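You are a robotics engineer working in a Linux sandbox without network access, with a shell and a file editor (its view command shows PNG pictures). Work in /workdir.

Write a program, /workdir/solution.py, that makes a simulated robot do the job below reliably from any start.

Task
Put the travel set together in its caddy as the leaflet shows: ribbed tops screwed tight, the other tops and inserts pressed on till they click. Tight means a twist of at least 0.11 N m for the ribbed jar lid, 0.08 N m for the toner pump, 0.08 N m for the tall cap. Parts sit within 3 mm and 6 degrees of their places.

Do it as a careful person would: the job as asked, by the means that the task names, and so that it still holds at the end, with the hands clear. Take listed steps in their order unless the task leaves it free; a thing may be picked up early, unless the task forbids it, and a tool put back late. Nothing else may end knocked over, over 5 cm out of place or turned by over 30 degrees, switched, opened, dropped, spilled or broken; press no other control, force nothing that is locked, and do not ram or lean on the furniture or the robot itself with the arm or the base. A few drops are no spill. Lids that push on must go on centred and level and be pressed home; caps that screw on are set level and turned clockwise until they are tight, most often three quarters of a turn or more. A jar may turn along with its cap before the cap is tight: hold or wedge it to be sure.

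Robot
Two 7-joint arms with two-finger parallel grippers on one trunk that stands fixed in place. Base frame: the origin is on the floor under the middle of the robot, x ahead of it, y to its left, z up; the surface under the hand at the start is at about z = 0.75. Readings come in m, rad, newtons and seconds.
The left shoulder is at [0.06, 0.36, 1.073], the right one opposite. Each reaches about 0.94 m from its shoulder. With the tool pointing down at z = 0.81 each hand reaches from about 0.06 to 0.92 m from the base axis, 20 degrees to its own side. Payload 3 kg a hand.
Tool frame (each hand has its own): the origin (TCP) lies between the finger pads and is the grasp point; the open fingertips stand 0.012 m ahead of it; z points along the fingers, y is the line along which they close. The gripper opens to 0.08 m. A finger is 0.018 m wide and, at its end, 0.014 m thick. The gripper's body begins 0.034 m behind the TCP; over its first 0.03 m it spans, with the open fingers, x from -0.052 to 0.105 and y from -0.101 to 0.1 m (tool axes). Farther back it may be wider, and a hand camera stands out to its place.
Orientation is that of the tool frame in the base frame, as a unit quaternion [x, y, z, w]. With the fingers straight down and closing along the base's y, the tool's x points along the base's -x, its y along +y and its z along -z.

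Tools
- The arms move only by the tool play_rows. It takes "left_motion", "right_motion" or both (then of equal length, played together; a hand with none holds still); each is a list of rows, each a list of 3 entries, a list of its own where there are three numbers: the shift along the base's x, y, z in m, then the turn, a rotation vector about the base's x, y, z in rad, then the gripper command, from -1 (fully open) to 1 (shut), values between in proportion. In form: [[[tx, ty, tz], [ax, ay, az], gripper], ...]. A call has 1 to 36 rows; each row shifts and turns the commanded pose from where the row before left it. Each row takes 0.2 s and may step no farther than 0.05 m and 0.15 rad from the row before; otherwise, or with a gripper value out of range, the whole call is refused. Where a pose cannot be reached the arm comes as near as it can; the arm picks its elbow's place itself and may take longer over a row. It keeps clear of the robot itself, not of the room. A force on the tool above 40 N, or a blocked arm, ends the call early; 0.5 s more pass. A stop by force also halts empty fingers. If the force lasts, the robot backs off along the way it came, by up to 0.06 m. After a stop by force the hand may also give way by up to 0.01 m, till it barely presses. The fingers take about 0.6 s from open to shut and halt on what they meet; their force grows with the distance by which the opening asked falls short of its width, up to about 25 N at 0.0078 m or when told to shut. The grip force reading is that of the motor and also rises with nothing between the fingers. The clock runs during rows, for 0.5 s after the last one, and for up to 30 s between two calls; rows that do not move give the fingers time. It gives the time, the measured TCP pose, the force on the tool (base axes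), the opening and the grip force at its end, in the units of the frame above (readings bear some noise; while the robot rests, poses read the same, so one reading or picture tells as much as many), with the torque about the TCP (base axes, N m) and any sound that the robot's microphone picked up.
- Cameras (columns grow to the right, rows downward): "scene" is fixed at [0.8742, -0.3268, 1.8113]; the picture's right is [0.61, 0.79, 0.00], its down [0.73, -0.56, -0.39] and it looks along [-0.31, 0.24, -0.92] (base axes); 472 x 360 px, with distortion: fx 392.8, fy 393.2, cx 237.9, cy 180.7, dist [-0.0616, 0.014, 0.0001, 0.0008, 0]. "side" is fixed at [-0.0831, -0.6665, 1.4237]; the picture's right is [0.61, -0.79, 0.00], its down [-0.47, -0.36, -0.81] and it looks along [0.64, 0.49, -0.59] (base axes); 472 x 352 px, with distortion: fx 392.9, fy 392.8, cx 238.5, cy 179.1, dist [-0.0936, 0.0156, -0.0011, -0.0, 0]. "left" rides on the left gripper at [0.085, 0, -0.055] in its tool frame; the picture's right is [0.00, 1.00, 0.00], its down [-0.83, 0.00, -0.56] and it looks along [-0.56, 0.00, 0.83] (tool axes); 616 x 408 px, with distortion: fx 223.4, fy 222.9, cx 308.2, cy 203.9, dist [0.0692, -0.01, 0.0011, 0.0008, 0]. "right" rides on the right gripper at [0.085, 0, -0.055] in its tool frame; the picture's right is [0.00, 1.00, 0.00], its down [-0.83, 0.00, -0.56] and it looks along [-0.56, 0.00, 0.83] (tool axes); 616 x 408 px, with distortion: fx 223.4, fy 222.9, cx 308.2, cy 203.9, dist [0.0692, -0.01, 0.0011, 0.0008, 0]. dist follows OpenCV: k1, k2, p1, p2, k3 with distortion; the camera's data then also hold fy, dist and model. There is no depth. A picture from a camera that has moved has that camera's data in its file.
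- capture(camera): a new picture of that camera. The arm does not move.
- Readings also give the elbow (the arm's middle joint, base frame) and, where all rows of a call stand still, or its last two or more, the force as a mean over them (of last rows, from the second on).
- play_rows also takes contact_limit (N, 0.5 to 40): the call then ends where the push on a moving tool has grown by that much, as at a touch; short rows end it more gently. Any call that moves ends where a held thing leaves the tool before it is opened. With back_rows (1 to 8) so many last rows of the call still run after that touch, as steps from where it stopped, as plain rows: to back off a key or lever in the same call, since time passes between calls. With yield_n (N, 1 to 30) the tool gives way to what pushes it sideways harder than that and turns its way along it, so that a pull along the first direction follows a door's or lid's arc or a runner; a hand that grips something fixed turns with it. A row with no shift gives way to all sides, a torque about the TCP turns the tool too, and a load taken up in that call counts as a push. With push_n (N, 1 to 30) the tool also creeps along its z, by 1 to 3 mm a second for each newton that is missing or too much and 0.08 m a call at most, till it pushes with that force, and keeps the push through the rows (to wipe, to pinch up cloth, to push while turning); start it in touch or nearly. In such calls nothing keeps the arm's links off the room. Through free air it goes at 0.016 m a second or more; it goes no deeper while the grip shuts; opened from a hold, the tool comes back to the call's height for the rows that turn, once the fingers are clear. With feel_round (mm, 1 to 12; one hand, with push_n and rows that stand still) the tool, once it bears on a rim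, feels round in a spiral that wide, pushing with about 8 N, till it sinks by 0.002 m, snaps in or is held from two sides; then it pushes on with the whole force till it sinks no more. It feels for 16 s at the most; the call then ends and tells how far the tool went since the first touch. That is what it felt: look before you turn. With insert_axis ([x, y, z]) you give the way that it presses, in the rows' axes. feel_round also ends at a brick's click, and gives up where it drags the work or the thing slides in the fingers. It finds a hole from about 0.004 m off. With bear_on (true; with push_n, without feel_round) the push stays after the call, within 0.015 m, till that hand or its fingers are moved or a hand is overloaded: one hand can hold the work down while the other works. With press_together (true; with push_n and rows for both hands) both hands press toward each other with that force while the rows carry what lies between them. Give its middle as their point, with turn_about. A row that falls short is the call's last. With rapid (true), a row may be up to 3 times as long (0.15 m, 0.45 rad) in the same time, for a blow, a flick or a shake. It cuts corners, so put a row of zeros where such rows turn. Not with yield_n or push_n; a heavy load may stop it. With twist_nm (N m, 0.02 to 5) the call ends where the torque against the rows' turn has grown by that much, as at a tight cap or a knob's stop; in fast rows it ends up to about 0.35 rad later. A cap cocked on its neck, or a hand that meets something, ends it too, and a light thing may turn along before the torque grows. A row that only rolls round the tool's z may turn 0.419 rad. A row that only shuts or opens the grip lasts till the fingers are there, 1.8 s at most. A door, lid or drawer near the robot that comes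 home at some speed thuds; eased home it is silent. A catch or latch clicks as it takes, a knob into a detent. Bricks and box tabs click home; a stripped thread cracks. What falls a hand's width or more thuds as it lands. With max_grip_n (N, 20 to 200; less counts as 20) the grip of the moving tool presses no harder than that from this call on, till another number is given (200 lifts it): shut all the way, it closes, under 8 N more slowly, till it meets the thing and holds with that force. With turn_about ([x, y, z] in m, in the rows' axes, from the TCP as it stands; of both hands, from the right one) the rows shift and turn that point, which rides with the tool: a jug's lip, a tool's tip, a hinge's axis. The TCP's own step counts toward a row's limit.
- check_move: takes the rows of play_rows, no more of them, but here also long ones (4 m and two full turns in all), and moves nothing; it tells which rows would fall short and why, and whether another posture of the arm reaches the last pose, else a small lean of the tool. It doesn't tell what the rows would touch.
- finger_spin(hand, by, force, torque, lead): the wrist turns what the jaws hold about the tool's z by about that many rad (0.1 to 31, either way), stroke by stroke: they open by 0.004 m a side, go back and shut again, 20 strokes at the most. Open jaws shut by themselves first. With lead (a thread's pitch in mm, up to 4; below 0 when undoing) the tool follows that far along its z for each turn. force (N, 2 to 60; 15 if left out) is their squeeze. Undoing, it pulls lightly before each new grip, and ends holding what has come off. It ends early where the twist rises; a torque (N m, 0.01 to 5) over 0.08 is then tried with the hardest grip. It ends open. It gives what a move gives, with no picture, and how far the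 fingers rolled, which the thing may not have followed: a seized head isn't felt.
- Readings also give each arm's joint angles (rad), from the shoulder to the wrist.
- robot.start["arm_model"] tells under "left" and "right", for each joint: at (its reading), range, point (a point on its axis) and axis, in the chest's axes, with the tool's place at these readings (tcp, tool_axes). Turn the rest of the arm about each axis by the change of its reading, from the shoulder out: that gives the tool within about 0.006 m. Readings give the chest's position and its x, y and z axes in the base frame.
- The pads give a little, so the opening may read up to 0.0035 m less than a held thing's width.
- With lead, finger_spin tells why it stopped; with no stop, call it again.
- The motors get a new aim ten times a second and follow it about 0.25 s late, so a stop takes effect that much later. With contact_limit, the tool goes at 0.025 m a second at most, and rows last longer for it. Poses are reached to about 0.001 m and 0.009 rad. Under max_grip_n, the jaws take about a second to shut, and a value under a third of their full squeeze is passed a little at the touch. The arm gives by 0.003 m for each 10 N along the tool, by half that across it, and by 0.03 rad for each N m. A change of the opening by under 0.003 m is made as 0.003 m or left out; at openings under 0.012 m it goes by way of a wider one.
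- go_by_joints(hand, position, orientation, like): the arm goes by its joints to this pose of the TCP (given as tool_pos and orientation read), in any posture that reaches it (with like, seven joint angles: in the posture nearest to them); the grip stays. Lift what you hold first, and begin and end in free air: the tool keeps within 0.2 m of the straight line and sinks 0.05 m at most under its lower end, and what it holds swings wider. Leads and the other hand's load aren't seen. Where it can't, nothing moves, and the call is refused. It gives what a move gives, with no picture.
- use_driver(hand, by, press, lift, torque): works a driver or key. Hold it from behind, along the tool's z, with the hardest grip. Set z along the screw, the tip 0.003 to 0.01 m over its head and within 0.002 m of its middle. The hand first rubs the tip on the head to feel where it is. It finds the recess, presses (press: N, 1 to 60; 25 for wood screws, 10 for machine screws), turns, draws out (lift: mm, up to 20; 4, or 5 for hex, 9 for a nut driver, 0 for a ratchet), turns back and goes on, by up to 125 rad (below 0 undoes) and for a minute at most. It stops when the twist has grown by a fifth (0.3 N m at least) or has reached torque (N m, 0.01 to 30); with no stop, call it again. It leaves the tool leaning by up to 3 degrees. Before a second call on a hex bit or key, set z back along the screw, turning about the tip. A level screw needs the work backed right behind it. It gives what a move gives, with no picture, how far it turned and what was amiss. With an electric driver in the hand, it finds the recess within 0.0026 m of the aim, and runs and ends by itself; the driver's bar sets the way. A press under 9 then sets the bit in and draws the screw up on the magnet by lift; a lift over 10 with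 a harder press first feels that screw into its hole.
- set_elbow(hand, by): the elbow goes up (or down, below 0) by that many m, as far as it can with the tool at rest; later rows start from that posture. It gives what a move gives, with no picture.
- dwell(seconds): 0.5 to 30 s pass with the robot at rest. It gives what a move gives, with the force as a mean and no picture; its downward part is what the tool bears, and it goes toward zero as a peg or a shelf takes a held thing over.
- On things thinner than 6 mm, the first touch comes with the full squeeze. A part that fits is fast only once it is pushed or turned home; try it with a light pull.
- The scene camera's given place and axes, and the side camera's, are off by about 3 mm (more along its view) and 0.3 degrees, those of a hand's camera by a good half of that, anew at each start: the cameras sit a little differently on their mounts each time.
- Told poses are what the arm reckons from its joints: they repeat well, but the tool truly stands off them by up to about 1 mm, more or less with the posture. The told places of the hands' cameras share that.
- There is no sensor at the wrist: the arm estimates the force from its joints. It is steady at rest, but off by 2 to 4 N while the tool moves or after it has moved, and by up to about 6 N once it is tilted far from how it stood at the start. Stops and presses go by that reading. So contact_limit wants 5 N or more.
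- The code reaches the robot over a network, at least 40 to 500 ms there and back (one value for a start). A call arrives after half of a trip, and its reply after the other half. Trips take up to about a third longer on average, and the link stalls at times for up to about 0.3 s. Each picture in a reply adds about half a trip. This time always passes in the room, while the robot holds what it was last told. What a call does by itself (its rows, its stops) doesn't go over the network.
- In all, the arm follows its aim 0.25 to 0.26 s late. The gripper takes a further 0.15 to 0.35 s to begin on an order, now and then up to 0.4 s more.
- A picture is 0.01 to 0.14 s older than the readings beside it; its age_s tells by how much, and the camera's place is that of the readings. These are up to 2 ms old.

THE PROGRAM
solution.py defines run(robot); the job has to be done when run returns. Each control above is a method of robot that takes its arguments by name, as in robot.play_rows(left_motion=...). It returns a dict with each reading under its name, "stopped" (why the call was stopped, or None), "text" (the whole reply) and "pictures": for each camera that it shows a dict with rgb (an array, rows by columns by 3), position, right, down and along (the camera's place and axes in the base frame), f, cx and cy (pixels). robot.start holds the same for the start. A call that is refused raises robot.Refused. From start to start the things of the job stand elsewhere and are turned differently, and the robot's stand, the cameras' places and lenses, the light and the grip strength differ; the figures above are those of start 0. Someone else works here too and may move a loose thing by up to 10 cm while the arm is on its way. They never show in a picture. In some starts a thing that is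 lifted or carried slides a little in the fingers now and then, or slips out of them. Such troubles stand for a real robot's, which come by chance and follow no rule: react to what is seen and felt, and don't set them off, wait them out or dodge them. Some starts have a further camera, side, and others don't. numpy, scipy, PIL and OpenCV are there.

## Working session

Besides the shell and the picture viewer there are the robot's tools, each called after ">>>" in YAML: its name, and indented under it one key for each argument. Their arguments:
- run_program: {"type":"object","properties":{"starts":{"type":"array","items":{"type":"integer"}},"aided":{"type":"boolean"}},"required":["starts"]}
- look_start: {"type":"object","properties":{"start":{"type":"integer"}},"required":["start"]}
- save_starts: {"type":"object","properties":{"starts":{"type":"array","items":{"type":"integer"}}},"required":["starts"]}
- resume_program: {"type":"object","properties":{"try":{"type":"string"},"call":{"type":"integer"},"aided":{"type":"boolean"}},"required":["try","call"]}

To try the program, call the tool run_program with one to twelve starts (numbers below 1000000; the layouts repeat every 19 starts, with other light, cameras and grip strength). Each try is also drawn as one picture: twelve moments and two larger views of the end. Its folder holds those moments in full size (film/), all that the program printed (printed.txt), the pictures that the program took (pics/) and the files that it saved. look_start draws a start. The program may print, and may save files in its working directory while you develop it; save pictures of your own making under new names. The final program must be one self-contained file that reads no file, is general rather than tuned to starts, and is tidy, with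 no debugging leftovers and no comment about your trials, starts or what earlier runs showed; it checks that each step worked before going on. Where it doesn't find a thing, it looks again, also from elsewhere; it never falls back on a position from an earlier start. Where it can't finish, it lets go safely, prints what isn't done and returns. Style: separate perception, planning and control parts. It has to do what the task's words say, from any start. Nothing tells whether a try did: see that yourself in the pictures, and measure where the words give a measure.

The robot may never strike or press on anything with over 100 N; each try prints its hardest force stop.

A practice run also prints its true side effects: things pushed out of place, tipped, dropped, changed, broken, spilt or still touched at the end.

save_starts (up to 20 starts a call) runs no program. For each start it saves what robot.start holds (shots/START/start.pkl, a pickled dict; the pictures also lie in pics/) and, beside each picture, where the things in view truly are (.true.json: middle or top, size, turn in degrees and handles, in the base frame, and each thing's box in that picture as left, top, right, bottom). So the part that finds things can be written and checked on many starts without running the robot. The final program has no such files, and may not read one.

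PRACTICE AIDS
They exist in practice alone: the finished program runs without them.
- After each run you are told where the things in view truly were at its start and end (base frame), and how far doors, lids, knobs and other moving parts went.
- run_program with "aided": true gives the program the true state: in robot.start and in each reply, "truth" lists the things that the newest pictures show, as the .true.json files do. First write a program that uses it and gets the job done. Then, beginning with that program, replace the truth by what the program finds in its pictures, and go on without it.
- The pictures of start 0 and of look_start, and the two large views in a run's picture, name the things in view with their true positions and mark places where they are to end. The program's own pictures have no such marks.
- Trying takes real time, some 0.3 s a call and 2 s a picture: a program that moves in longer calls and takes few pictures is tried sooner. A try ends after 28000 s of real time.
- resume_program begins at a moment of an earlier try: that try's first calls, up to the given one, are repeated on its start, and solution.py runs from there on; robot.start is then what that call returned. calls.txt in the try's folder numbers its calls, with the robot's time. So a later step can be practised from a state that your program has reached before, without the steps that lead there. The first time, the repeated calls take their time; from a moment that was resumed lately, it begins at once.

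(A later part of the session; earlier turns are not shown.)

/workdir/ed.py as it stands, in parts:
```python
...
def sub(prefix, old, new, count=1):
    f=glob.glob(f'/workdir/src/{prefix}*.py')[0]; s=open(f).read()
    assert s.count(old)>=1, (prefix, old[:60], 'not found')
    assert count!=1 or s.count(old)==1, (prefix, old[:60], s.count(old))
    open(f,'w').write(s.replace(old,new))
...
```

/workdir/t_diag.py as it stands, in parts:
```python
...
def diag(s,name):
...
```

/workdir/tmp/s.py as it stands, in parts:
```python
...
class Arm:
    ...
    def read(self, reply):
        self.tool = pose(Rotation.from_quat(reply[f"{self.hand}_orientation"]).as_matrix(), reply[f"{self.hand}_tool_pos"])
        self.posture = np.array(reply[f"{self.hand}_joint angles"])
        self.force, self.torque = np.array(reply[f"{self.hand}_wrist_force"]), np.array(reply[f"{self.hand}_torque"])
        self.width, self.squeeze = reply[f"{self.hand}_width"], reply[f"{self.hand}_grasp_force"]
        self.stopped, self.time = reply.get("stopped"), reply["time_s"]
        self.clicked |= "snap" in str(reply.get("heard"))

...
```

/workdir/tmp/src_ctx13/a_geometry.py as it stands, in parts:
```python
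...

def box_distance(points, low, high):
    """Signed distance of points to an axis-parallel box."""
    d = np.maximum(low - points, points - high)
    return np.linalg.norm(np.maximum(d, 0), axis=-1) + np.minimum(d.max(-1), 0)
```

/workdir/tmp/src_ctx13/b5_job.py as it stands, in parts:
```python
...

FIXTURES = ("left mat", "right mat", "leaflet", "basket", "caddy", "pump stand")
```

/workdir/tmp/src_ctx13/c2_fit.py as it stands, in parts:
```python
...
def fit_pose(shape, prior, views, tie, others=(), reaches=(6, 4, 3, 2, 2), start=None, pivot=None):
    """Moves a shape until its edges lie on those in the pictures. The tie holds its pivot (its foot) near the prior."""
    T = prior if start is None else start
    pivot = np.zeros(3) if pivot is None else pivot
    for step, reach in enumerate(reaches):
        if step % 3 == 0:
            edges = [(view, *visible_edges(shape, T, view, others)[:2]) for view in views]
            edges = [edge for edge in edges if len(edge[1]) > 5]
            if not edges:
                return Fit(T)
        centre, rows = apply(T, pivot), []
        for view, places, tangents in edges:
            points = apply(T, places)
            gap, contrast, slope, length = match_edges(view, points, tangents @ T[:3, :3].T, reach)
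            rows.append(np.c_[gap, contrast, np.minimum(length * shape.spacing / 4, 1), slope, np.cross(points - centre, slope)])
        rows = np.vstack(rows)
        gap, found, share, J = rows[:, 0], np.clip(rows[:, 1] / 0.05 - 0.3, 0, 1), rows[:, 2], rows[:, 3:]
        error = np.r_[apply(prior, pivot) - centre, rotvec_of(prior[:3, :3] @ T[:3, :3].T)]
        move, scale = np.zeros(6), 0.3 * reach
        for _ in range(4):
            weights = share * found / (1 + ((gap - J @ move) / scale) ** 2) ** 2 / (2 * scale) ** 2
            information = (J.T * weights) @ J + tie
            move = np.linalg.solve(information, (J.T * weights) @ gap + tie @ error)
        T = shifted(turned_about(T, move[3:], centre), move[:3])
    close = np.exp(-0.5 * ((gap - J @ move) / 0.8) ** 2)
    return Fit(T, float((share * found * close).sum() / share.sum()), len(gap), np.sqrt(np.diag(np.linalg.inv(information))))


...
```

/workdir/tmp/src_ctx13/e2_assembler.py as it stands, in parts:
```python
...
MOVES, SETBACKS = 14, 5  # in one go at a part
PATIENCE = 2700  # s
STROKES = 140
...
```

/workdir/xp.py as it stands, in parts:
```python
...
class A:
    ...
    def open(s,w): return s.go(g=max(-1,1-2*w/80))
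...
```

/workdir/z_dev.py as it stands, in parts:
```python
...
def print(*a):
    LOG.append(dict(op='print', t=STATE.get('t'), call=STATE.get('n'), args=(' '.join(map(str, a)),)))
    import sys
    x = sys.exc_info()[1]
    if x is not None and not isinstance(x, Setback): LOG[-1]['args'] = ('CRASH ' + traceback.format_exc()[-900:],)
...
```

```bash
cd /workdir && cat src/c5_scene.py src/c6_observer.py src/d1_kinematics.py
```

```text
def bare_ground(views, table, mats):
    """Points of the table top and its mats, each with the radius of the empty ground round it."""
    cell = 5 * MM
    grid, within = raster(table, cell, 3 * cell)
    places, total = np.dstack([grid, np.full(grid.shape[:2], (TABLE + MAT) / 2)]), 0
    for view in views:
        tones = sample(view.tones, view.project(places))
        seen = in_sight(view, places.reshape(-1, 3)).reshape(grid.shape[:2])
        total = total + seen * np.where(likeness(tones, "wood") + likeness(tones, "mat") > 4 * STRAY, 1, -0.7)
    empty = (total > 0) | (floor_under(places, mats) > TABLE)
    empty = cv2.morphologyEx(empty.astype(np.uint8), cv2.MORPH_CLOSE, np.ones((3, 3)))
    inland = cv2.distanceTransform(within.astype(np.uint8), cv2.DIST_L2, 5) * cell - 0.025
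    radii = np.minimum(cv2.distanceTransform(empty, cv2.DIST_L2, 5) * cell, inland)
    return places[::3, ::3].reshape(-1, 3), radii[::3, ::3].ravel()


class Scene:
    """What is known about the things on the table."""

    def __init__(self):
        self.poses = {}
        self.placed = []
        self.doubtful = []
        self.units = []
        self.missing = {}
        self.oriented = set()
        self.table = self.bare = None

    @property
    def mats(self):
        return [(SHAPES[name], self.poses[name]) for name in ("left mat", "right mat") if name in self.poses]

    @property
    def slabs(self):
        """The flat things on which a part may come to rest."""
        return [*self.mats, (SHAPES["caddy"], self.poses["caddy"])]

    @property
    def loose(self):
        return [name for name in self.poses if name in STEPS and name not in self.placed]

    @property
    def agenda(self):
        """The parts and the units that have yet to be placed, in the leaflet's order."""
        within = {part: name for name in self.units for part in UNITS[name]}
        return list(dict.fromkeys(within.get(name, name) for name in ORDER if name not in self.placed))

    def put(self, name, T):
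        """Notes where a part is. The ball always counts as upright."""
        self.poses[name] = pose(None, apply(T, SHAPES[name].middle) - SHAPES[name].middle) if name == "roller ball" else rigid(T)
        self.missing.pop(name, None)

    def lose(self, name, place):
        """Notes that a part has to be looked for round a place."""
        self.poses.pop(name, None)
        self.oriented.discard(name)
        self.placed = [part for part in self.placed if part != name]
        self.missing[name] = place

    def lose_stack(self, stack):
        """Notes that the parts in a well have come out of it. Those that are fast on each other go on as a unit."""
        place = self.poses[stack[0]][:3, 3]
        for name in stack:
            self.lose(name, place)
        for name in [name for name, parts in UNITS.items() if set(parts) <= set(stack)][-1:]:
            self.missing = {name: place, **{part: spot for part, spot in self.missing.items() if part not in UNITS[name]}}
            self.units.append(name)

    def settle(self, name):
        """Notes that a part or a unit is in its place."""
        seen, self.units = self.poses.pop(name, None), [other for other in self.units if other != name]
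        for part in UNITS.get(name, (name,)):
            self.put(part, seen if STEPS[part].onto == "caddy" else self.seat(part))
            self.placed.append(part)

    def carry(self, names, T):
        """Moves things together, so that the first of them gets that pose."""
        motion = T @ inverse(self.poses[names[0]])
        self.poses.update({name: rigid(motion @ self.poses[name]) for name in names})

    def things(self, ignore=()):
        """The shapes and poses of all that rises above the mats."""
        return [(SHAPES[name], T) for name, T in self.poses.items() if name not in ignore and not name.endswith("mat")]

    def obstacles(self, ignore=()):
        """Points on the things; the basket counts as taller for its handles and wares."""
        clouds = [apply(T, shape.sparse_cloud * [1, 1, 1.25 if shape is SHAPES["basket"] else 1]) for shape, T in self.things(ignore)]
        return np.vstack([np.zeros((0, 3)), *clouds])

    def seat(self, name):
        """Where a part belongs, going by the nearest of its carriers that is in place."""
        onto, (x, y) = STEPS[name].onto, WELLS.get(name, (0, 0))
        base = self.poses[onto] if onto == "caddy" or onto in self.placed else self.seat(onto)
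        return base @ pose(None, [x * MM, y * MM, STEPS[name].seat])

    def socket(self, name, kind):
        """The pose of a part in its "seat", or of the pump as it hangs in its "stand" or loose in the bottle's "neck"."""
        if kind == "stand":
            return self.poses["pump stand"] @ PUMP_IN_STAND
        return raised(self.seat(name), (kind == "neck") * STEPS[name].travel)

    def on_seat(self, name):
        return name in self.poses and apart(SHAPES[name], self.poses[name], self.seat(name)) < 2.5 * MM

    def on_socket(self, name):
        """Whether a part is on its seat, or about as high above it as its catch or its thread begins."""
        heights = np.linspace(0, STEPS[name].travel, 4) if name in self.poses else ()
        return any(apart(SHAPES[name], self.poses[name], raised(self.seat(name), height)) < 3 * MM for height in heights)

    def depth(self, name, kind):
        """How far the foot of a part in its socket is below the socket's rim."""
        holders = ("pump stand",) if kind == "stand" else ("caddy", *self.stack(name))
        return max(self.poses[part][2, 3] + SHAPES[part].height for part in holders) - self.socket(name, kind)[2, 3]

    def stack(self, name):
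        """The parts that are in place in the well where this one belongs, the lowest first."""
        return tuple(part for part in self.placed if well_of(part) == well_of(name))

    def loose_near(self, places, but):
        """The loose parts near any of the places, those first that are the most in a hand's way."""
        gaps = {}
        for name in set(self.loose) - {but}:
            cloud = apply(self.poses[name], SHAPES[name].sparse_cloud)
            distances = np.linalg.norm(cloud[:, None, :2] - np.array(places)[:, :2], axis=2).min(1)
            if distances.min() < 0.13:
                gaps[name] = (distances - 2 * (cloud[:, 2] - TABLE)).min()
        return sorted(gaps, key=gaps.get)

    def free_spots(self, name, shun):
        """A few flat, empty spots with their costs: the more room round them and the nearer to the part, the better."""
        reach, (points, radii) = SHAPES[name].reach, self.bare
        flat = floor_under(points, self.mats, reach + 6 * MM) == floor_under(points, self.mats, -reach - 6 * MM)
        points = points[flat & (radii > reach + 6 * MM)]
        points[:, 2] = floor_under(points, self.mats)
        gaps = cKDTree(self.obstacles((name,))[:, :2]).query(points[:, :2])[0] - reach
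        origin = self.poses.get(name, self.poses["caddy"])[:3, 3]
        costs = 2 * np.linalg.norm(points - origin, axis=1) + 0.03 / np.clip(gaps, MM, 0.12)
        from_mats = np.min([np.abs(apply(inverse(mat), points)[:, :2]).max(1) for _, mat in self.mats], axis=0)
        costs[(gaps < 12 * MM) | (from_mats > 0.3) | (points[:, 0] > self.poses["leaflet"][0, 3])] = np.inf
        for place in shun:
            costs[np.linalg.norm(points[:, :2] - place[:2], axis=1) < 0.14 + reach] = np.inf
        spots = []
        while len(spots) < 12 and np.isfinite(costs).any():
            spots.append((costs.min(), points[costs.argmin()]))
            costs[np.linalg.norm(points - spots[-1][1], axis=1) < 0.06] = np.inf
        return spots




class Observer:
    """Keeps the scene up to date from the pictures of the hands' cameras."""

    CLOSE = (9, 7, 5, 3, 2, 2)

    def __init__(self, scene):
        self.scene, self.random = scene, np.random.default_rng(0)

    def evidence(self, views, ignore=()):
        evidence = Evidence(views, self.scene.table)
        for shape, T in self.scene.things(ignore):
            evidence.explain(shape, T)
        return evidence

    def find_fixtures(self, views):
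        """Finds the table, the two mats, what stands behind them and the caddy between them; tells if all were seen."""
        scene, askew = self.scene, [-0.2, 0, 0.2]
        scene.table = find_table(views)
        evidence = Evidence(views, scene.table, ("wood",))
        fits = {name: find_standing(SHAPES[name], evidence, around([0.5, side], np.array([0.35, 0.3])), askew, self.random)
                for name, side in (("left mat", 0.3), ("right mat", -0.4))}
        middle = (fits["left mat"].pose[:2, 3] + fits["right mat"].pose[:2, 3]) / 2
        evidence = Evidence(views, scene.table)
        for name, area, yaws, lean in (("basket", around(middle + [0.325, -0.25], np.array([0.125, 0.25])), askew, 0),
                                       ("leaflet", around(middle + [0.275, 0.2], np.array([0.125, 0.3])), askew, LEAFLET_LEAN),
                                       ("caddy", around(middle, 0.2), CADDY_YAWS, 0)):
            fits[name] = find_standing(SHAPES[name], evidence, area, yaws, self.random, lean)
            evidence.explain(SHAPES[name], fits[name].pose)
        fits["pump stand"] = fit_pose(SHAPES["pump stand"], fits["left mat"].pose @ STAND_ON_MAT, views,
                                      stiffness([3 * MM, 3 * MM, MM], 0.002))
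        if scene.placed:
            del fits["caddy"]
        scene.poses.update({name: fit.pose for name, fit in fits.items()})
        scene.bare = bare_ground(views, scene.table, scene.mats)
        return all(fit.worth > 0.6 for name, fit in fits.items() if name not in ("basket", "pump stand"))

    def find_caddy(self, views):
        """Finds the caddy after it has been moved, and tells whether it was seen."""
        names = ("caddy", *self.scene.placed)
        area = around(self.scene.poses["caddy"][:3, 3], 0.15)
        fit = find_standing(SHAPES["caddy"], self.evidence(views, names), area, CADDY_YAWS, self.random)
        turned_round = self.scene.placed and fit.pose[:3, 0] @ self.scene.poses["caddy"][:3, 0] < 0
        if fit.worth > 0.6:
            self.scene.carry(names, fit.pose @ pose(turn(np.pi * UP)) if turned_round else fit.pose)
        return fit.worth > 0.6

    def find_part(self, name, evidence, centre, reach):
        """The best fit for a loose part round a point: on the table, or else on top of the caddy."""
        scene = self.scene
        others, top = scene.things((name,)), apply(scene.poses["caddy"], np.c_[around([0, 0], np.array([0.105, 0.068])), np.zeros(4)])
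        fits = [find_loose(name, evidence, around(centre, reach, scene.table), LOW, others, scene.slabs, self.random)]
        if fits[0].worth < CONVINCING and floor_under(centre, scene.slabs, reach) > HIGH[0]:
            fits.append(find_loose(name, evidence, around(centre, reach, top[:, :2]), HIGH, others, scene.slabs, self.random))
        return max(fits, key=lambda fit: fit.worth)

    def find_parts(self, names, views, centre, reach):
        """Looks for loose parts round a point. Those that are not seen for sure count as missing."""
        scene, evidence = self.scene, self.evidence(views, names)
        for name in names:
            scene.lose(name, scene.poses[name][:3, 3] if name in scene.poses else scene.missing.get(name, centre))
        for name in sorted(names, key=LOOSE_ORDER.index):
            fit = self.find_part(name, evidence, centre, reach)
            if fit.worth > CREDIBLE:
                scene.put(name, fit.pose)
                evidence.explain(SHAPES[name], fit.pose)

    def confirm(self, name, views):
        """Measures a loose part closely, and tells whether the newest picture still shows it."""
        scene, shape = self.scene, SHAPES[name]
        evidence, others, before = self.evidence(views, (name,)), scene.things((name,)), scene.poses[name]
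        heart = apply(before, shape.heart)
        fit = judged(evidence, shape, evidence.votes(shape), fit_loose(shape, before, views, others, scene.slabs, self.CLOSE))
        if fit.worth < PLAIN:
            afresh = self.find_part(name, evidence, heart, 0.03)
            fit = afresh if afresh.worth > fit.worth + 0.15 else fit
        covered = coverage(self.evidence(views[-1:], (name,)), shape, fit.pose)
        unmoved = apart(shape, fit.pose, before) < 3 * MM and fit.support + 0.5 * covered > 0.55
        if covered < -0.3 or not (unmoved or fit.worth > CREDIBLE):
            scene.lose(name, heart)
            return False
        reversed_cap = shape.bore and fit.pose[:3, 2] @ before[:3, 2] < -0.7
        scene.put(name, aligned(shape, flipped(shape, fit.pose) if reversed_cap else fit.pose, before))
        if shape.bore and not shape.clear and not lies(fit.pose):
            self.orient(name, views)
        return True

    def orient(self, name, views):
        """Turns the pose of a cap end for end if its top looks more open than its foot."""
        shape, T = SHAPES[name], self.scene.poses[name]
        foot, top = (openness(shape, T, views, self.scene.things((name,)), end) for end in (0, 1))
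        self.scene.put(name, flipped(shape, T) if top > foot else T)
        self.scene.oriented.add(name)

    def check_neighbours(self, views, but=None):
        """Notes the loose parts near the camera as missing if their places are seen to be empty."""
        evidence = self.evidence(views[-1:])
        for name in set(self.scene.loose) - {but}:
            heart = apply(self.scene.poses[name], SHAPES[name].heart)
            if np.linalg.norm(heart - views[-1].eye) < 0.3 and coverage(evidence, SHAPES[name], self.scene.poses[name]) < -0.7:
                self.scene.lose(name, heart)

    def follow(self, names, shape, prior, views, others, play):
        """Measures an upright thing that is about so near its prior pose, and moves those that ride on it along.

        Tells whether it was seen."""
        tie = stiffness([play, play, 0.7 * MM], [0.001, 0.001, 0.1])
        fits = [fit_pose(shape, prior, views, tie, others, reaches) for reaches in (self.CLOSE, self.CLOSE[3:])]
        fit = max(fits, key=lambda fit: fit.support - 0.05 * apart(shape, fit.pose, prior) / play)
        seen = fit.support > 0.33 and fit.points > 20 and apart(shape, fit.pose, prior) < 4 * play
        if seen:
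            self.scene.carry(names, fit.pose)
        return seen

    def follow_fixture(self, name, riders, floor, views):
        T = upright(self.scene.poses[name])
        return self.follow((name, *riders), SHAPES[name], raised(T, floor - T[2, 3]), views, self.scene.things((name,)), 3 * MM)

    def follow_caddy(self, views):
        return self.follow_fixture("caddy", self.scene.placed, TABLE, views)

    def follow_socket(self, name, kind, views):
        """Measures where the socket of a part is now, and tells whether it was seen."""
        scene, stack = self.scene, self.scene.stack(name)
        if kind == "stand":
            return self.follow_fixture("pump stand", (), MAT, views)
        caddy_seen = self.follow_caddy(views)
        if not (stack and caddy_seen):
            return caddy_seen
        prior = pose(upright(scene.poses[stack[0]])[:3, :3], scene.seat(stack[0])[:3, 3])
        scene.carry(stack, prior)
        return self.follow(stack, stacked(stack), prior, views, scene.things(stack), 1.2 * MM)

    def grip_seen(self, name, held, view):
        """The pose of a held part in the tool frame. It may have slid down, swung about the line between the pads,
        or sit cocked between them."""
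        shape, close_up, bare = SHAPES[name], view.from_tool(), copy.copy(view)
        bare.load = None
        evidence = self.evidence([bare])
        votes, down = evidence.votes(shape), -view.tool[2, :3] * [1, 0, 1]

        def rated(T, cocking=0.003, swinging=0.003):
            tie = stiffness([2 * MM, 0.2 * MM, 3 * MM], [cocking, swinging, 0.003])
            fit = fit_pose(shape, T, [close_up], tie, (), (12, *self.CLOSE), pivot=inverse(T)[:3, 3] + PAD_MIDDLE * T[2, :3])
            unlikely, fit.pose = 0.4 * turn_between(fit.pose, held), view.tool @ fit.pose
            judged(evidence, shape, votes, fit).worth -= unlikely
            return fit

        slid = [rated(shifted(held, slide * MM * down)) for slide in range(5, 26, 5)]
        swung = [rated(pose(turn([0, angle * DEG, 0]), slide * MM * down) @ held, swinging=0.15)
                 for angle in range(-75, 76, 15) for slide in (0, 7, 16)]
        cocked = [rated(shifted(turned_about(held, [side * DEG, angle * DEG, 0], PAD_MIDDLE * UP), slide * MM * down), 0.1, 0.15)
                  for side, angle, slide in [*itertools.product((-15, 15), range(-45, 46, 15), [0]),
                                             *itertools.product((-7, 7), [0], (0, 7, 16))]]
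        best = rated(held)
        for fits, margin in [(slid, 0.17), (swung, 0.17), (cocked, 0.3)][:1 if name == "roller ball" else 3]:
            other = max(fits, key=lambda fit: fit.worth)
            distinct = apart(shape, other.pose, best.pose) > 4 * MM or turn_between(other.pose, best.pose) > 8 * DEG
            if other.worth > best.worth + (margin if distinct else 0.45):
                best = other
        seen = inverse(view.tool) @ best.pose
        return seen if best.support > 0.3 and apart(shape, seen, held) > 2 * MM else held

    def measure_seated(self, name, views):
        """Measures a part that has been put on its seat. If it is not seen there, it counts as missing."""
        scene, shape = self.scene, SHAPES[name]
        scene.put(name, scene.seat(name))
        self.follow_socket(name, "seat", views)
        seat = scene.seat(name)
        fit = fit_pose(shape, seat, views, stiffness(2 * MM, [0.05, 0.05, 0.1]), scene.things((name,)), self.CLOSE)
        if fit.support + 0.3 * coverage(self.evidence(views, carriers(name)), shape, fit.pose) > 0.4:
            scene.put(name, fit.pose)
        else:
            scene.lose(name, seat[:3, 3])
# ======================================================================================================================
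# Planning
# ======================================================================================================================


def waypoints(corners, step, twist):
    """Poses along straight moves from corner to corner, at most a step and a twist apart."""
    poses = [corners[0]]
    for A, B in itertools.pairwise(corners):
        size = max(np.linalg.norm(B[:3, 3] - A[:3, 3]) / step, turn_between(A, B) / twist)
        poses += [blend(A, B, t) for t in np.linspace(0, 1, int(np.ceil(size - 1e-6)) + 1)[1:]]
    return np.array(poses)


class Kinematics:
    """Forward and inverse kinematics of one arm, for many postures at once."""

    REST = np.array([0.0, 0.2, 0.0, 2.0, 0.0, 1.0, -0.785])
    REST_PULL = np.array([0.3, 0.2, 1.0, 0.1, 0.3, 0.1, 0.05])
    BALLS = np.array([0.09, 0.08, 0.08, 0.075, 0.068, 0.06, 0.055, 0.055, 0.04])

    def __init__(self, model, chest):
        self.at = np.array(model["at"])
        self.low, self.high = np.array(model["range"]).T
        self.points = apply(chest, model["point"])
        self.axes = unit(np.array(model["axis"]) @ chest[:3, :3].T)
        u, _, v = np.linalg.svd(np.array(model["tool_axes"]).T)
        self.tool = chest @ pose(u @ v, model["tcp"])
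        self.skews = np.cross(np.eye(3)[None], self.axes[:, None])

    def forward(self, q):
        """For postures q (n x 7): points on the joints' axes, the axes, the tool's axes and its place."""
        q = np.atleast_2d(q) - self.at
        R, t = np.tile(np.eye(3), (len(q), 1, 1)), np.zeros((len(q), 3))
        points, axes = [], []
        for j, K in enumerate(self.skews):
            points.append(R @ self.points[j] + t)
            axes.append(R @ self.axes[j])
            angle = q[:, j, None, None]
            R = R @ (np.eye(3) + np.sin(angle) * K + (1 - np.cos(angle)) * (K @ K))
            t = points[-1] - R @ self.points[j]
        return np.stack(points, 1), np.stack(axes, 1), R @ self.tool[:3, :3], R @ self.tool[:3, 3] + t

    def tools(self, q):
        return np.array([pose(R, p) for R, p in zip(*self.forward(q)[2:])])

    def balls(self, q):
        """The middles of balls that enclose the arm from its elbow to its wrist (the first five), and its gripper."""
        points, _, R, p = self.forward(q)
        forearm = [points[:, 3] + t * (points[:, 4] - points[:, 3]) for t in np.linspace(0, 1, 4)]
        on_tool = np.array([(0, 0, -200), (0, 0, -90), (0, -65, -65), (0, 65, -65), (85, 0, -65)]) * MM
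        return np.concatenate([np.stack(forearm, 1), p[:, None] + on_tool @ R.transpose(0, 2, 1)], 1)

    def body(self, posture):
        """The middles and radii of balls that enclose the whole arm, from its base on."""
        balls, shoulder = self.balls(posture)[0], self.points[0]
        lower = [shoulder - 0.24 * UP, shoulder - 0.12 * UP, shoulder, (shoulder + balls[0]) / 2]
        return np.vstack([lower, balls]), np.r_[0.09, 0.09, 0.125, 0.095, self.BALLS]

    def solve(self, goals, seeds, settle, rounds):
        """Postures near the seeds that reach the goals, and which of them do.

        With settle they also move toward a relaxed posture; without it they change as little as they can, as the
        arm's own controller does.
        """
        q = np.array(np.atleast_2d(seeds), float)
        goals = np.broadcast_to(np.reshape(goals, (-1, 4, 4)), (len(q), 4, 4))
        for i in range(rounds + 1):
            points, axes, R, p = self.forward(q)
            error = np.c_[goals[:, :3, 3] - p, 0.3 * rotvec_of(goals[:, :3, :3] @ R.transpose(0, 2, 1))]
            size = np.linalg.norm(error, axis=1)
            settling = settle and i < rounds - 6
            if i == rounds or (size.max(initial=0) < 5e-4 and not settling):
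                return q, size < 2e-3
            J = np.concatenate([np.cross(axes, p[:, None] - points), 0.3 * axes], 2).transpose(0, 2, 1)
            damping = (1e-5 + 0.02 * size[:, None, None]) * np.eye(6)
            solver = J.transpose(0, 2, 1) @ np.linalg.inv(J @ J.transpose(0, 2, 1) + damping)
            free = np.zeros_like(q)
            if settling:
                free = self.REST_PULL * (self.REST - q) * 0.4
                free += 1.5 * (np.maximum(self.low + 0.4 - q, 0) - np.maximum(q - self.high + 0.4, 0))
            step = free + (solver @ (error - (J @ free[..., None])[..., 0])[..., None])[..., 0]
            step /= np.maximum(1, np.abs(step).max(1, keepdims=True) / 0.5)
            q = np.clip(q + step, self.low, self.high)

    def slack(self, q):
        """How far each posture is from its nearest joint limit, or from a stretched elbow.

        The bend of the elbow follows from the tool's distance alone, so it needs less reserve."""
        return np.minimum((np.minimum(q - self.low, self.high - q) * [1, 1, 1, 2, 1, 1, 1]).min(-1), q[..., 3] - 0.7)

    def seeds(self, goals):
        """Postures at rest, with the shoulder and the wrist turned toward the goals."""
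        seeds = np.tile(self.REST, (len(goals), 1))
        away = goals[:, :3, 3] - 0.2 * goals[:, :3, 2] - self.points[0]
        seeds[:, 0] = np.clip(self.axes[0, 2] * np.arctan2(away[:, 1], away[:, 0]), -2, 2)
        _, axes, R, _ = self.forward(seeds)
        roll = np.einsum("ni,ni->n", rotvec_of(goals[:, :3, :3] @ R.transpose(0, 2, 1)), axes[:, 6])
        seeds[:, 6] = np.clip(seeds[:, 6] + roll, self.low[6], self.high[6])
        return seeds

    def relaxed(self, goals, bound_for=None):
        """For each goal a relaxed posture that reaches it, and its slack (below 0 where there is none).

        On the way to another pose, the postures are like the one for that."""
        goals = np.reshape(goals, (-1, 4, 4))
        seeds = self.seeds(goals) if bound_for is None else np.repeat(self.relaxed(bound_for)[0], len(goals), 0)
        q, reached = self.solve(goals, seeds, True, 30 if bound_for is None else 12)
        return q, np.where(reached, self.slack(q), -1.0)

    def follow(self, q, corners):
        """The postures that the arm goes through on straight moves, or None if it runs into a limit."""
        postures, least = [q], min(0.1, self.slack(q) - 0.02)
        for goal in waypoints(corners, 0.06, 0.3)[1:]:
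            (q,), (reached,) = self.solve(goal, q, False, 8)
            if not reached or self.slack(q) < least:
                return None
            postures.append(q)
        return np.array(postures)
```

```bash
cd /workdir && sed -i 's/^PATIENCE = 2700  # s/PATIENCE = 3600  # s/' src/e2_assembler.py && cat src/*.py > tmp/s.py && awk '{ if (length($0) > 130) n++; if (length($0) > m) m = length($0) } END { print n, m, NR }' tmp/s.py; python -m pyflakes tmp/s.py 2>&1 | head; python - <<'E'
import ast,re,collections
src=open('/workdir/tmp/s.py').read()
t=ast.parse(src)
names=set()
for n in ast.walk(t):
    if isinstance(n,(ast.FunctionDef,ast.ClassDef)): names.add(n.name)
    if isinstance(n,ast.Name) and isinstance(n.ctx,ast.Store) and n.id.isupper(): names.add(n.id)
    if isinstance(n,ast.Attribute) and isinstance(n.ctx,ast.Store): names.add(n.attr)
    if isinstance(n,(ast.Import,ast.ImportFrom)):
        for a in n.names: names.add(a.asname or a.name)
words=collections.Counter(re.findall(r'[A-Za-z_]\w*',src))
print([n for n in sorted(names) if words[n]<2])
print([i for i,m in enumerate(re.finditer(r'\n{4,}',src))], [src[:m.start()].count('\n') for m in re.finditer(r'\n{4,}',src)])
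E
grep -n "spread\b" tmp/s.py | head; grep -n "field" tmp/s.py | head -4; awk 'length($0) > 130 {print NR": "length($0)}' tmp/s.py | tr '\n' ' '
```

```text
15 145 2831
python3.13: No module named pyflakes
['FIXTURES', '__post_init__', 'box_distance', 'field']
[0, 1, 2] [623, 1262, 2086]
636:    spread: np.ndarray = None
778:        (a, b, c), spread = cloud[6:], cloud[3:6]
779:        whiten = np.linalg.inv(np.linalg.cholesky(np.array([[1, a, b], [a, 1, c], [b, c, 1]]) * np.outer(spread, spread)))
804:    """A test of the camera's rays, made on a coarse grid and spread over the whole picture."""
982:    """A spread of the ways in which a loose part may lean, lie or stand on its head."""
2540:        asides = [shifted(rest, spread * MM * level(heading(rest[:3, 0]) + way * DEG))
2541:                  for spread in (0.9, 1.7) for way in (0, 180, 60, 240, 120, 300)]
8:from dataclasses import dataclass, field
153:        self._field = None
171:        if self._field is None:
176:            self._field = -MM * np.array(inside, np.float32).reshape(r.shape)
928: 132 997: 140 1204: 134 1317: 134 1685: 132 1751: 135 1789: 133 1809: 131 1836: 145 1934: 134 1961: 131 1982: 131 1998: 135 2370: 132 2392: 145 
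```

```bash
cd /workdir && python - <<'E'
from ed import *
import re,glob
sub("a_", "from dataclasses import dataclass, field", "from dataclasses import dataclass")
s=open('src/a_geometry.py').read()
i=s.index("def box_distance"); open('src/a_geometry.py','w').write(s[:i])
sub("b5", '''FIXTURES = ("left mat", "right mat", "leaflet", "basket", "caddy", "pump stand")\n''', "")
sub("c2", "    spread: np.ndarray = None\n", "")
sub("c2", ", len(gap), np.sqrt(np.diag(np.linalg.inv(information))))", ", len(gap))")
for f in sorted(glob.glob('src/*.py')):
    s=open(f).read().strip('\n')+'\n\n\n'
    open(f,'w').write(s)
s=open('src/e2_assembler.py').read().rstrip('\n')+'\n'; open('src/e2_assembler.py','w').write(s)
E
grep -n "\.fill\b\|\.spread" src/*.py z_dev.py summ.py logv.py t_mock.py | cut -c1-160; awk 'length($0) > 130 {print FILENAME":"FNR": "$0}' src/*.py
```

```text
src/c4_find.py:82:    fit.fill = float(total / max(seen, 0.1) - max(beyond + 0.2, 0))
src/c4_find.py:83:    fit.worth = fit.fill * min(seen, 1.3) ** 0.5 + 1.5 * fit.support
src/c3_search.py:168:     for keep, trials, reach in ((60, 6, 1.0), (16, 12, 1.0), (10, 14, 0.7), (6, 16, 0.5), (5, 20, 0.3), (4, 20, 0.2), (4, 20, 0.1)):
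src/c4_find.py:57:             top[np.linalg.norm(np.maximum(np.abs(local - well.centre) - well.core, 0), axis=-1) < well.profile[-1, 0] - margin] = WELL_FLOOR
src/c5_scene.py:87:         clouds = [apply(T, shape.sparse_cloud * [1, 1, 1.25 if shape is SHAPES["basket"] else 1]) for shape, T in self.things(ignore)]
src/c6_observer.py:50:         others, top = scene.things((name,)), apply(scene.poses["caddy"], np.c_[around([0, 0], np.array([0.105, 0.068])), np.zeros(4)])
src/d2_planner.py:124:     return [grip_across(lean * DEG, height, aside * MM, width, abs(height - 8 * MM) / (10 * MM)) for height, width in widths.items()
src/d2_planner.py:190:         gaps += [shape.distance(apply(inverse(T), balls[:, :5])) - radii[:5] for shape, T in self.scene.things() if shape.reach > 0.04]
src/d2_planner.py:228:         kinds = standing_grips(name, straight) if standing else inverted_grips(name) if tilt_of(T) > 150 * DEG else lying_grips(name)
src/d2_planner.py:248:         return Goals(kind, poses, np.zeros(len(poses)), ("pump stand",) if kind == "stand" else ("caddy", *self.scene.stack(name)))
src/d2_planner.py:275:         flat, slanted = (np.reshape([resting(shape, spot, yaw * DEG, -tilt * DEG) for _, spot in spots for yaw in range(0, 360, 20)], (-1, 4, 4))
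src/d2_planner.py:373:             inland = cv2.pointPolygonTest(self.scene.table.astype(np.float32), (apply(T, shape.heart) + run * way)[:2].tolist(), True)
src/d2_planner.py:400:         costs = lean_of(tools) ** 2 + 100 * (tools[:, 2, 3] - TABLE) + crowding(self.room(tools, hull(0, standoff(name)), (name,)))
src/d2_planner.py:421:         angles = heading(T[:3, 0 if standing else 2]) + np.arange(0, 360, 30 if standing and not SHAPES[name].square else 90) * DEG
src/d2_planner.py:437:                 plan = next(filter(None, (self.relocation(other, [place, seat[:3, 3]]) for other in reversed(blockers[:count]))), None)
src/e2_assembler.py:94:                 views[hand].append(self.look_from(arm, pose(axes, np.array([*places[attempt], 1.17]) - axes @ CAMERA_MOUNT[:3, 3])))
src/e2_assembler.py:116:         rounds = [(near, place, ROUND_A_SPOT, 0.2), *((hand, self.scene.poses[f"{hand} mat"][:3, 3], ROUND_A_MAT, 0.35) for hand in (near, far))]
```

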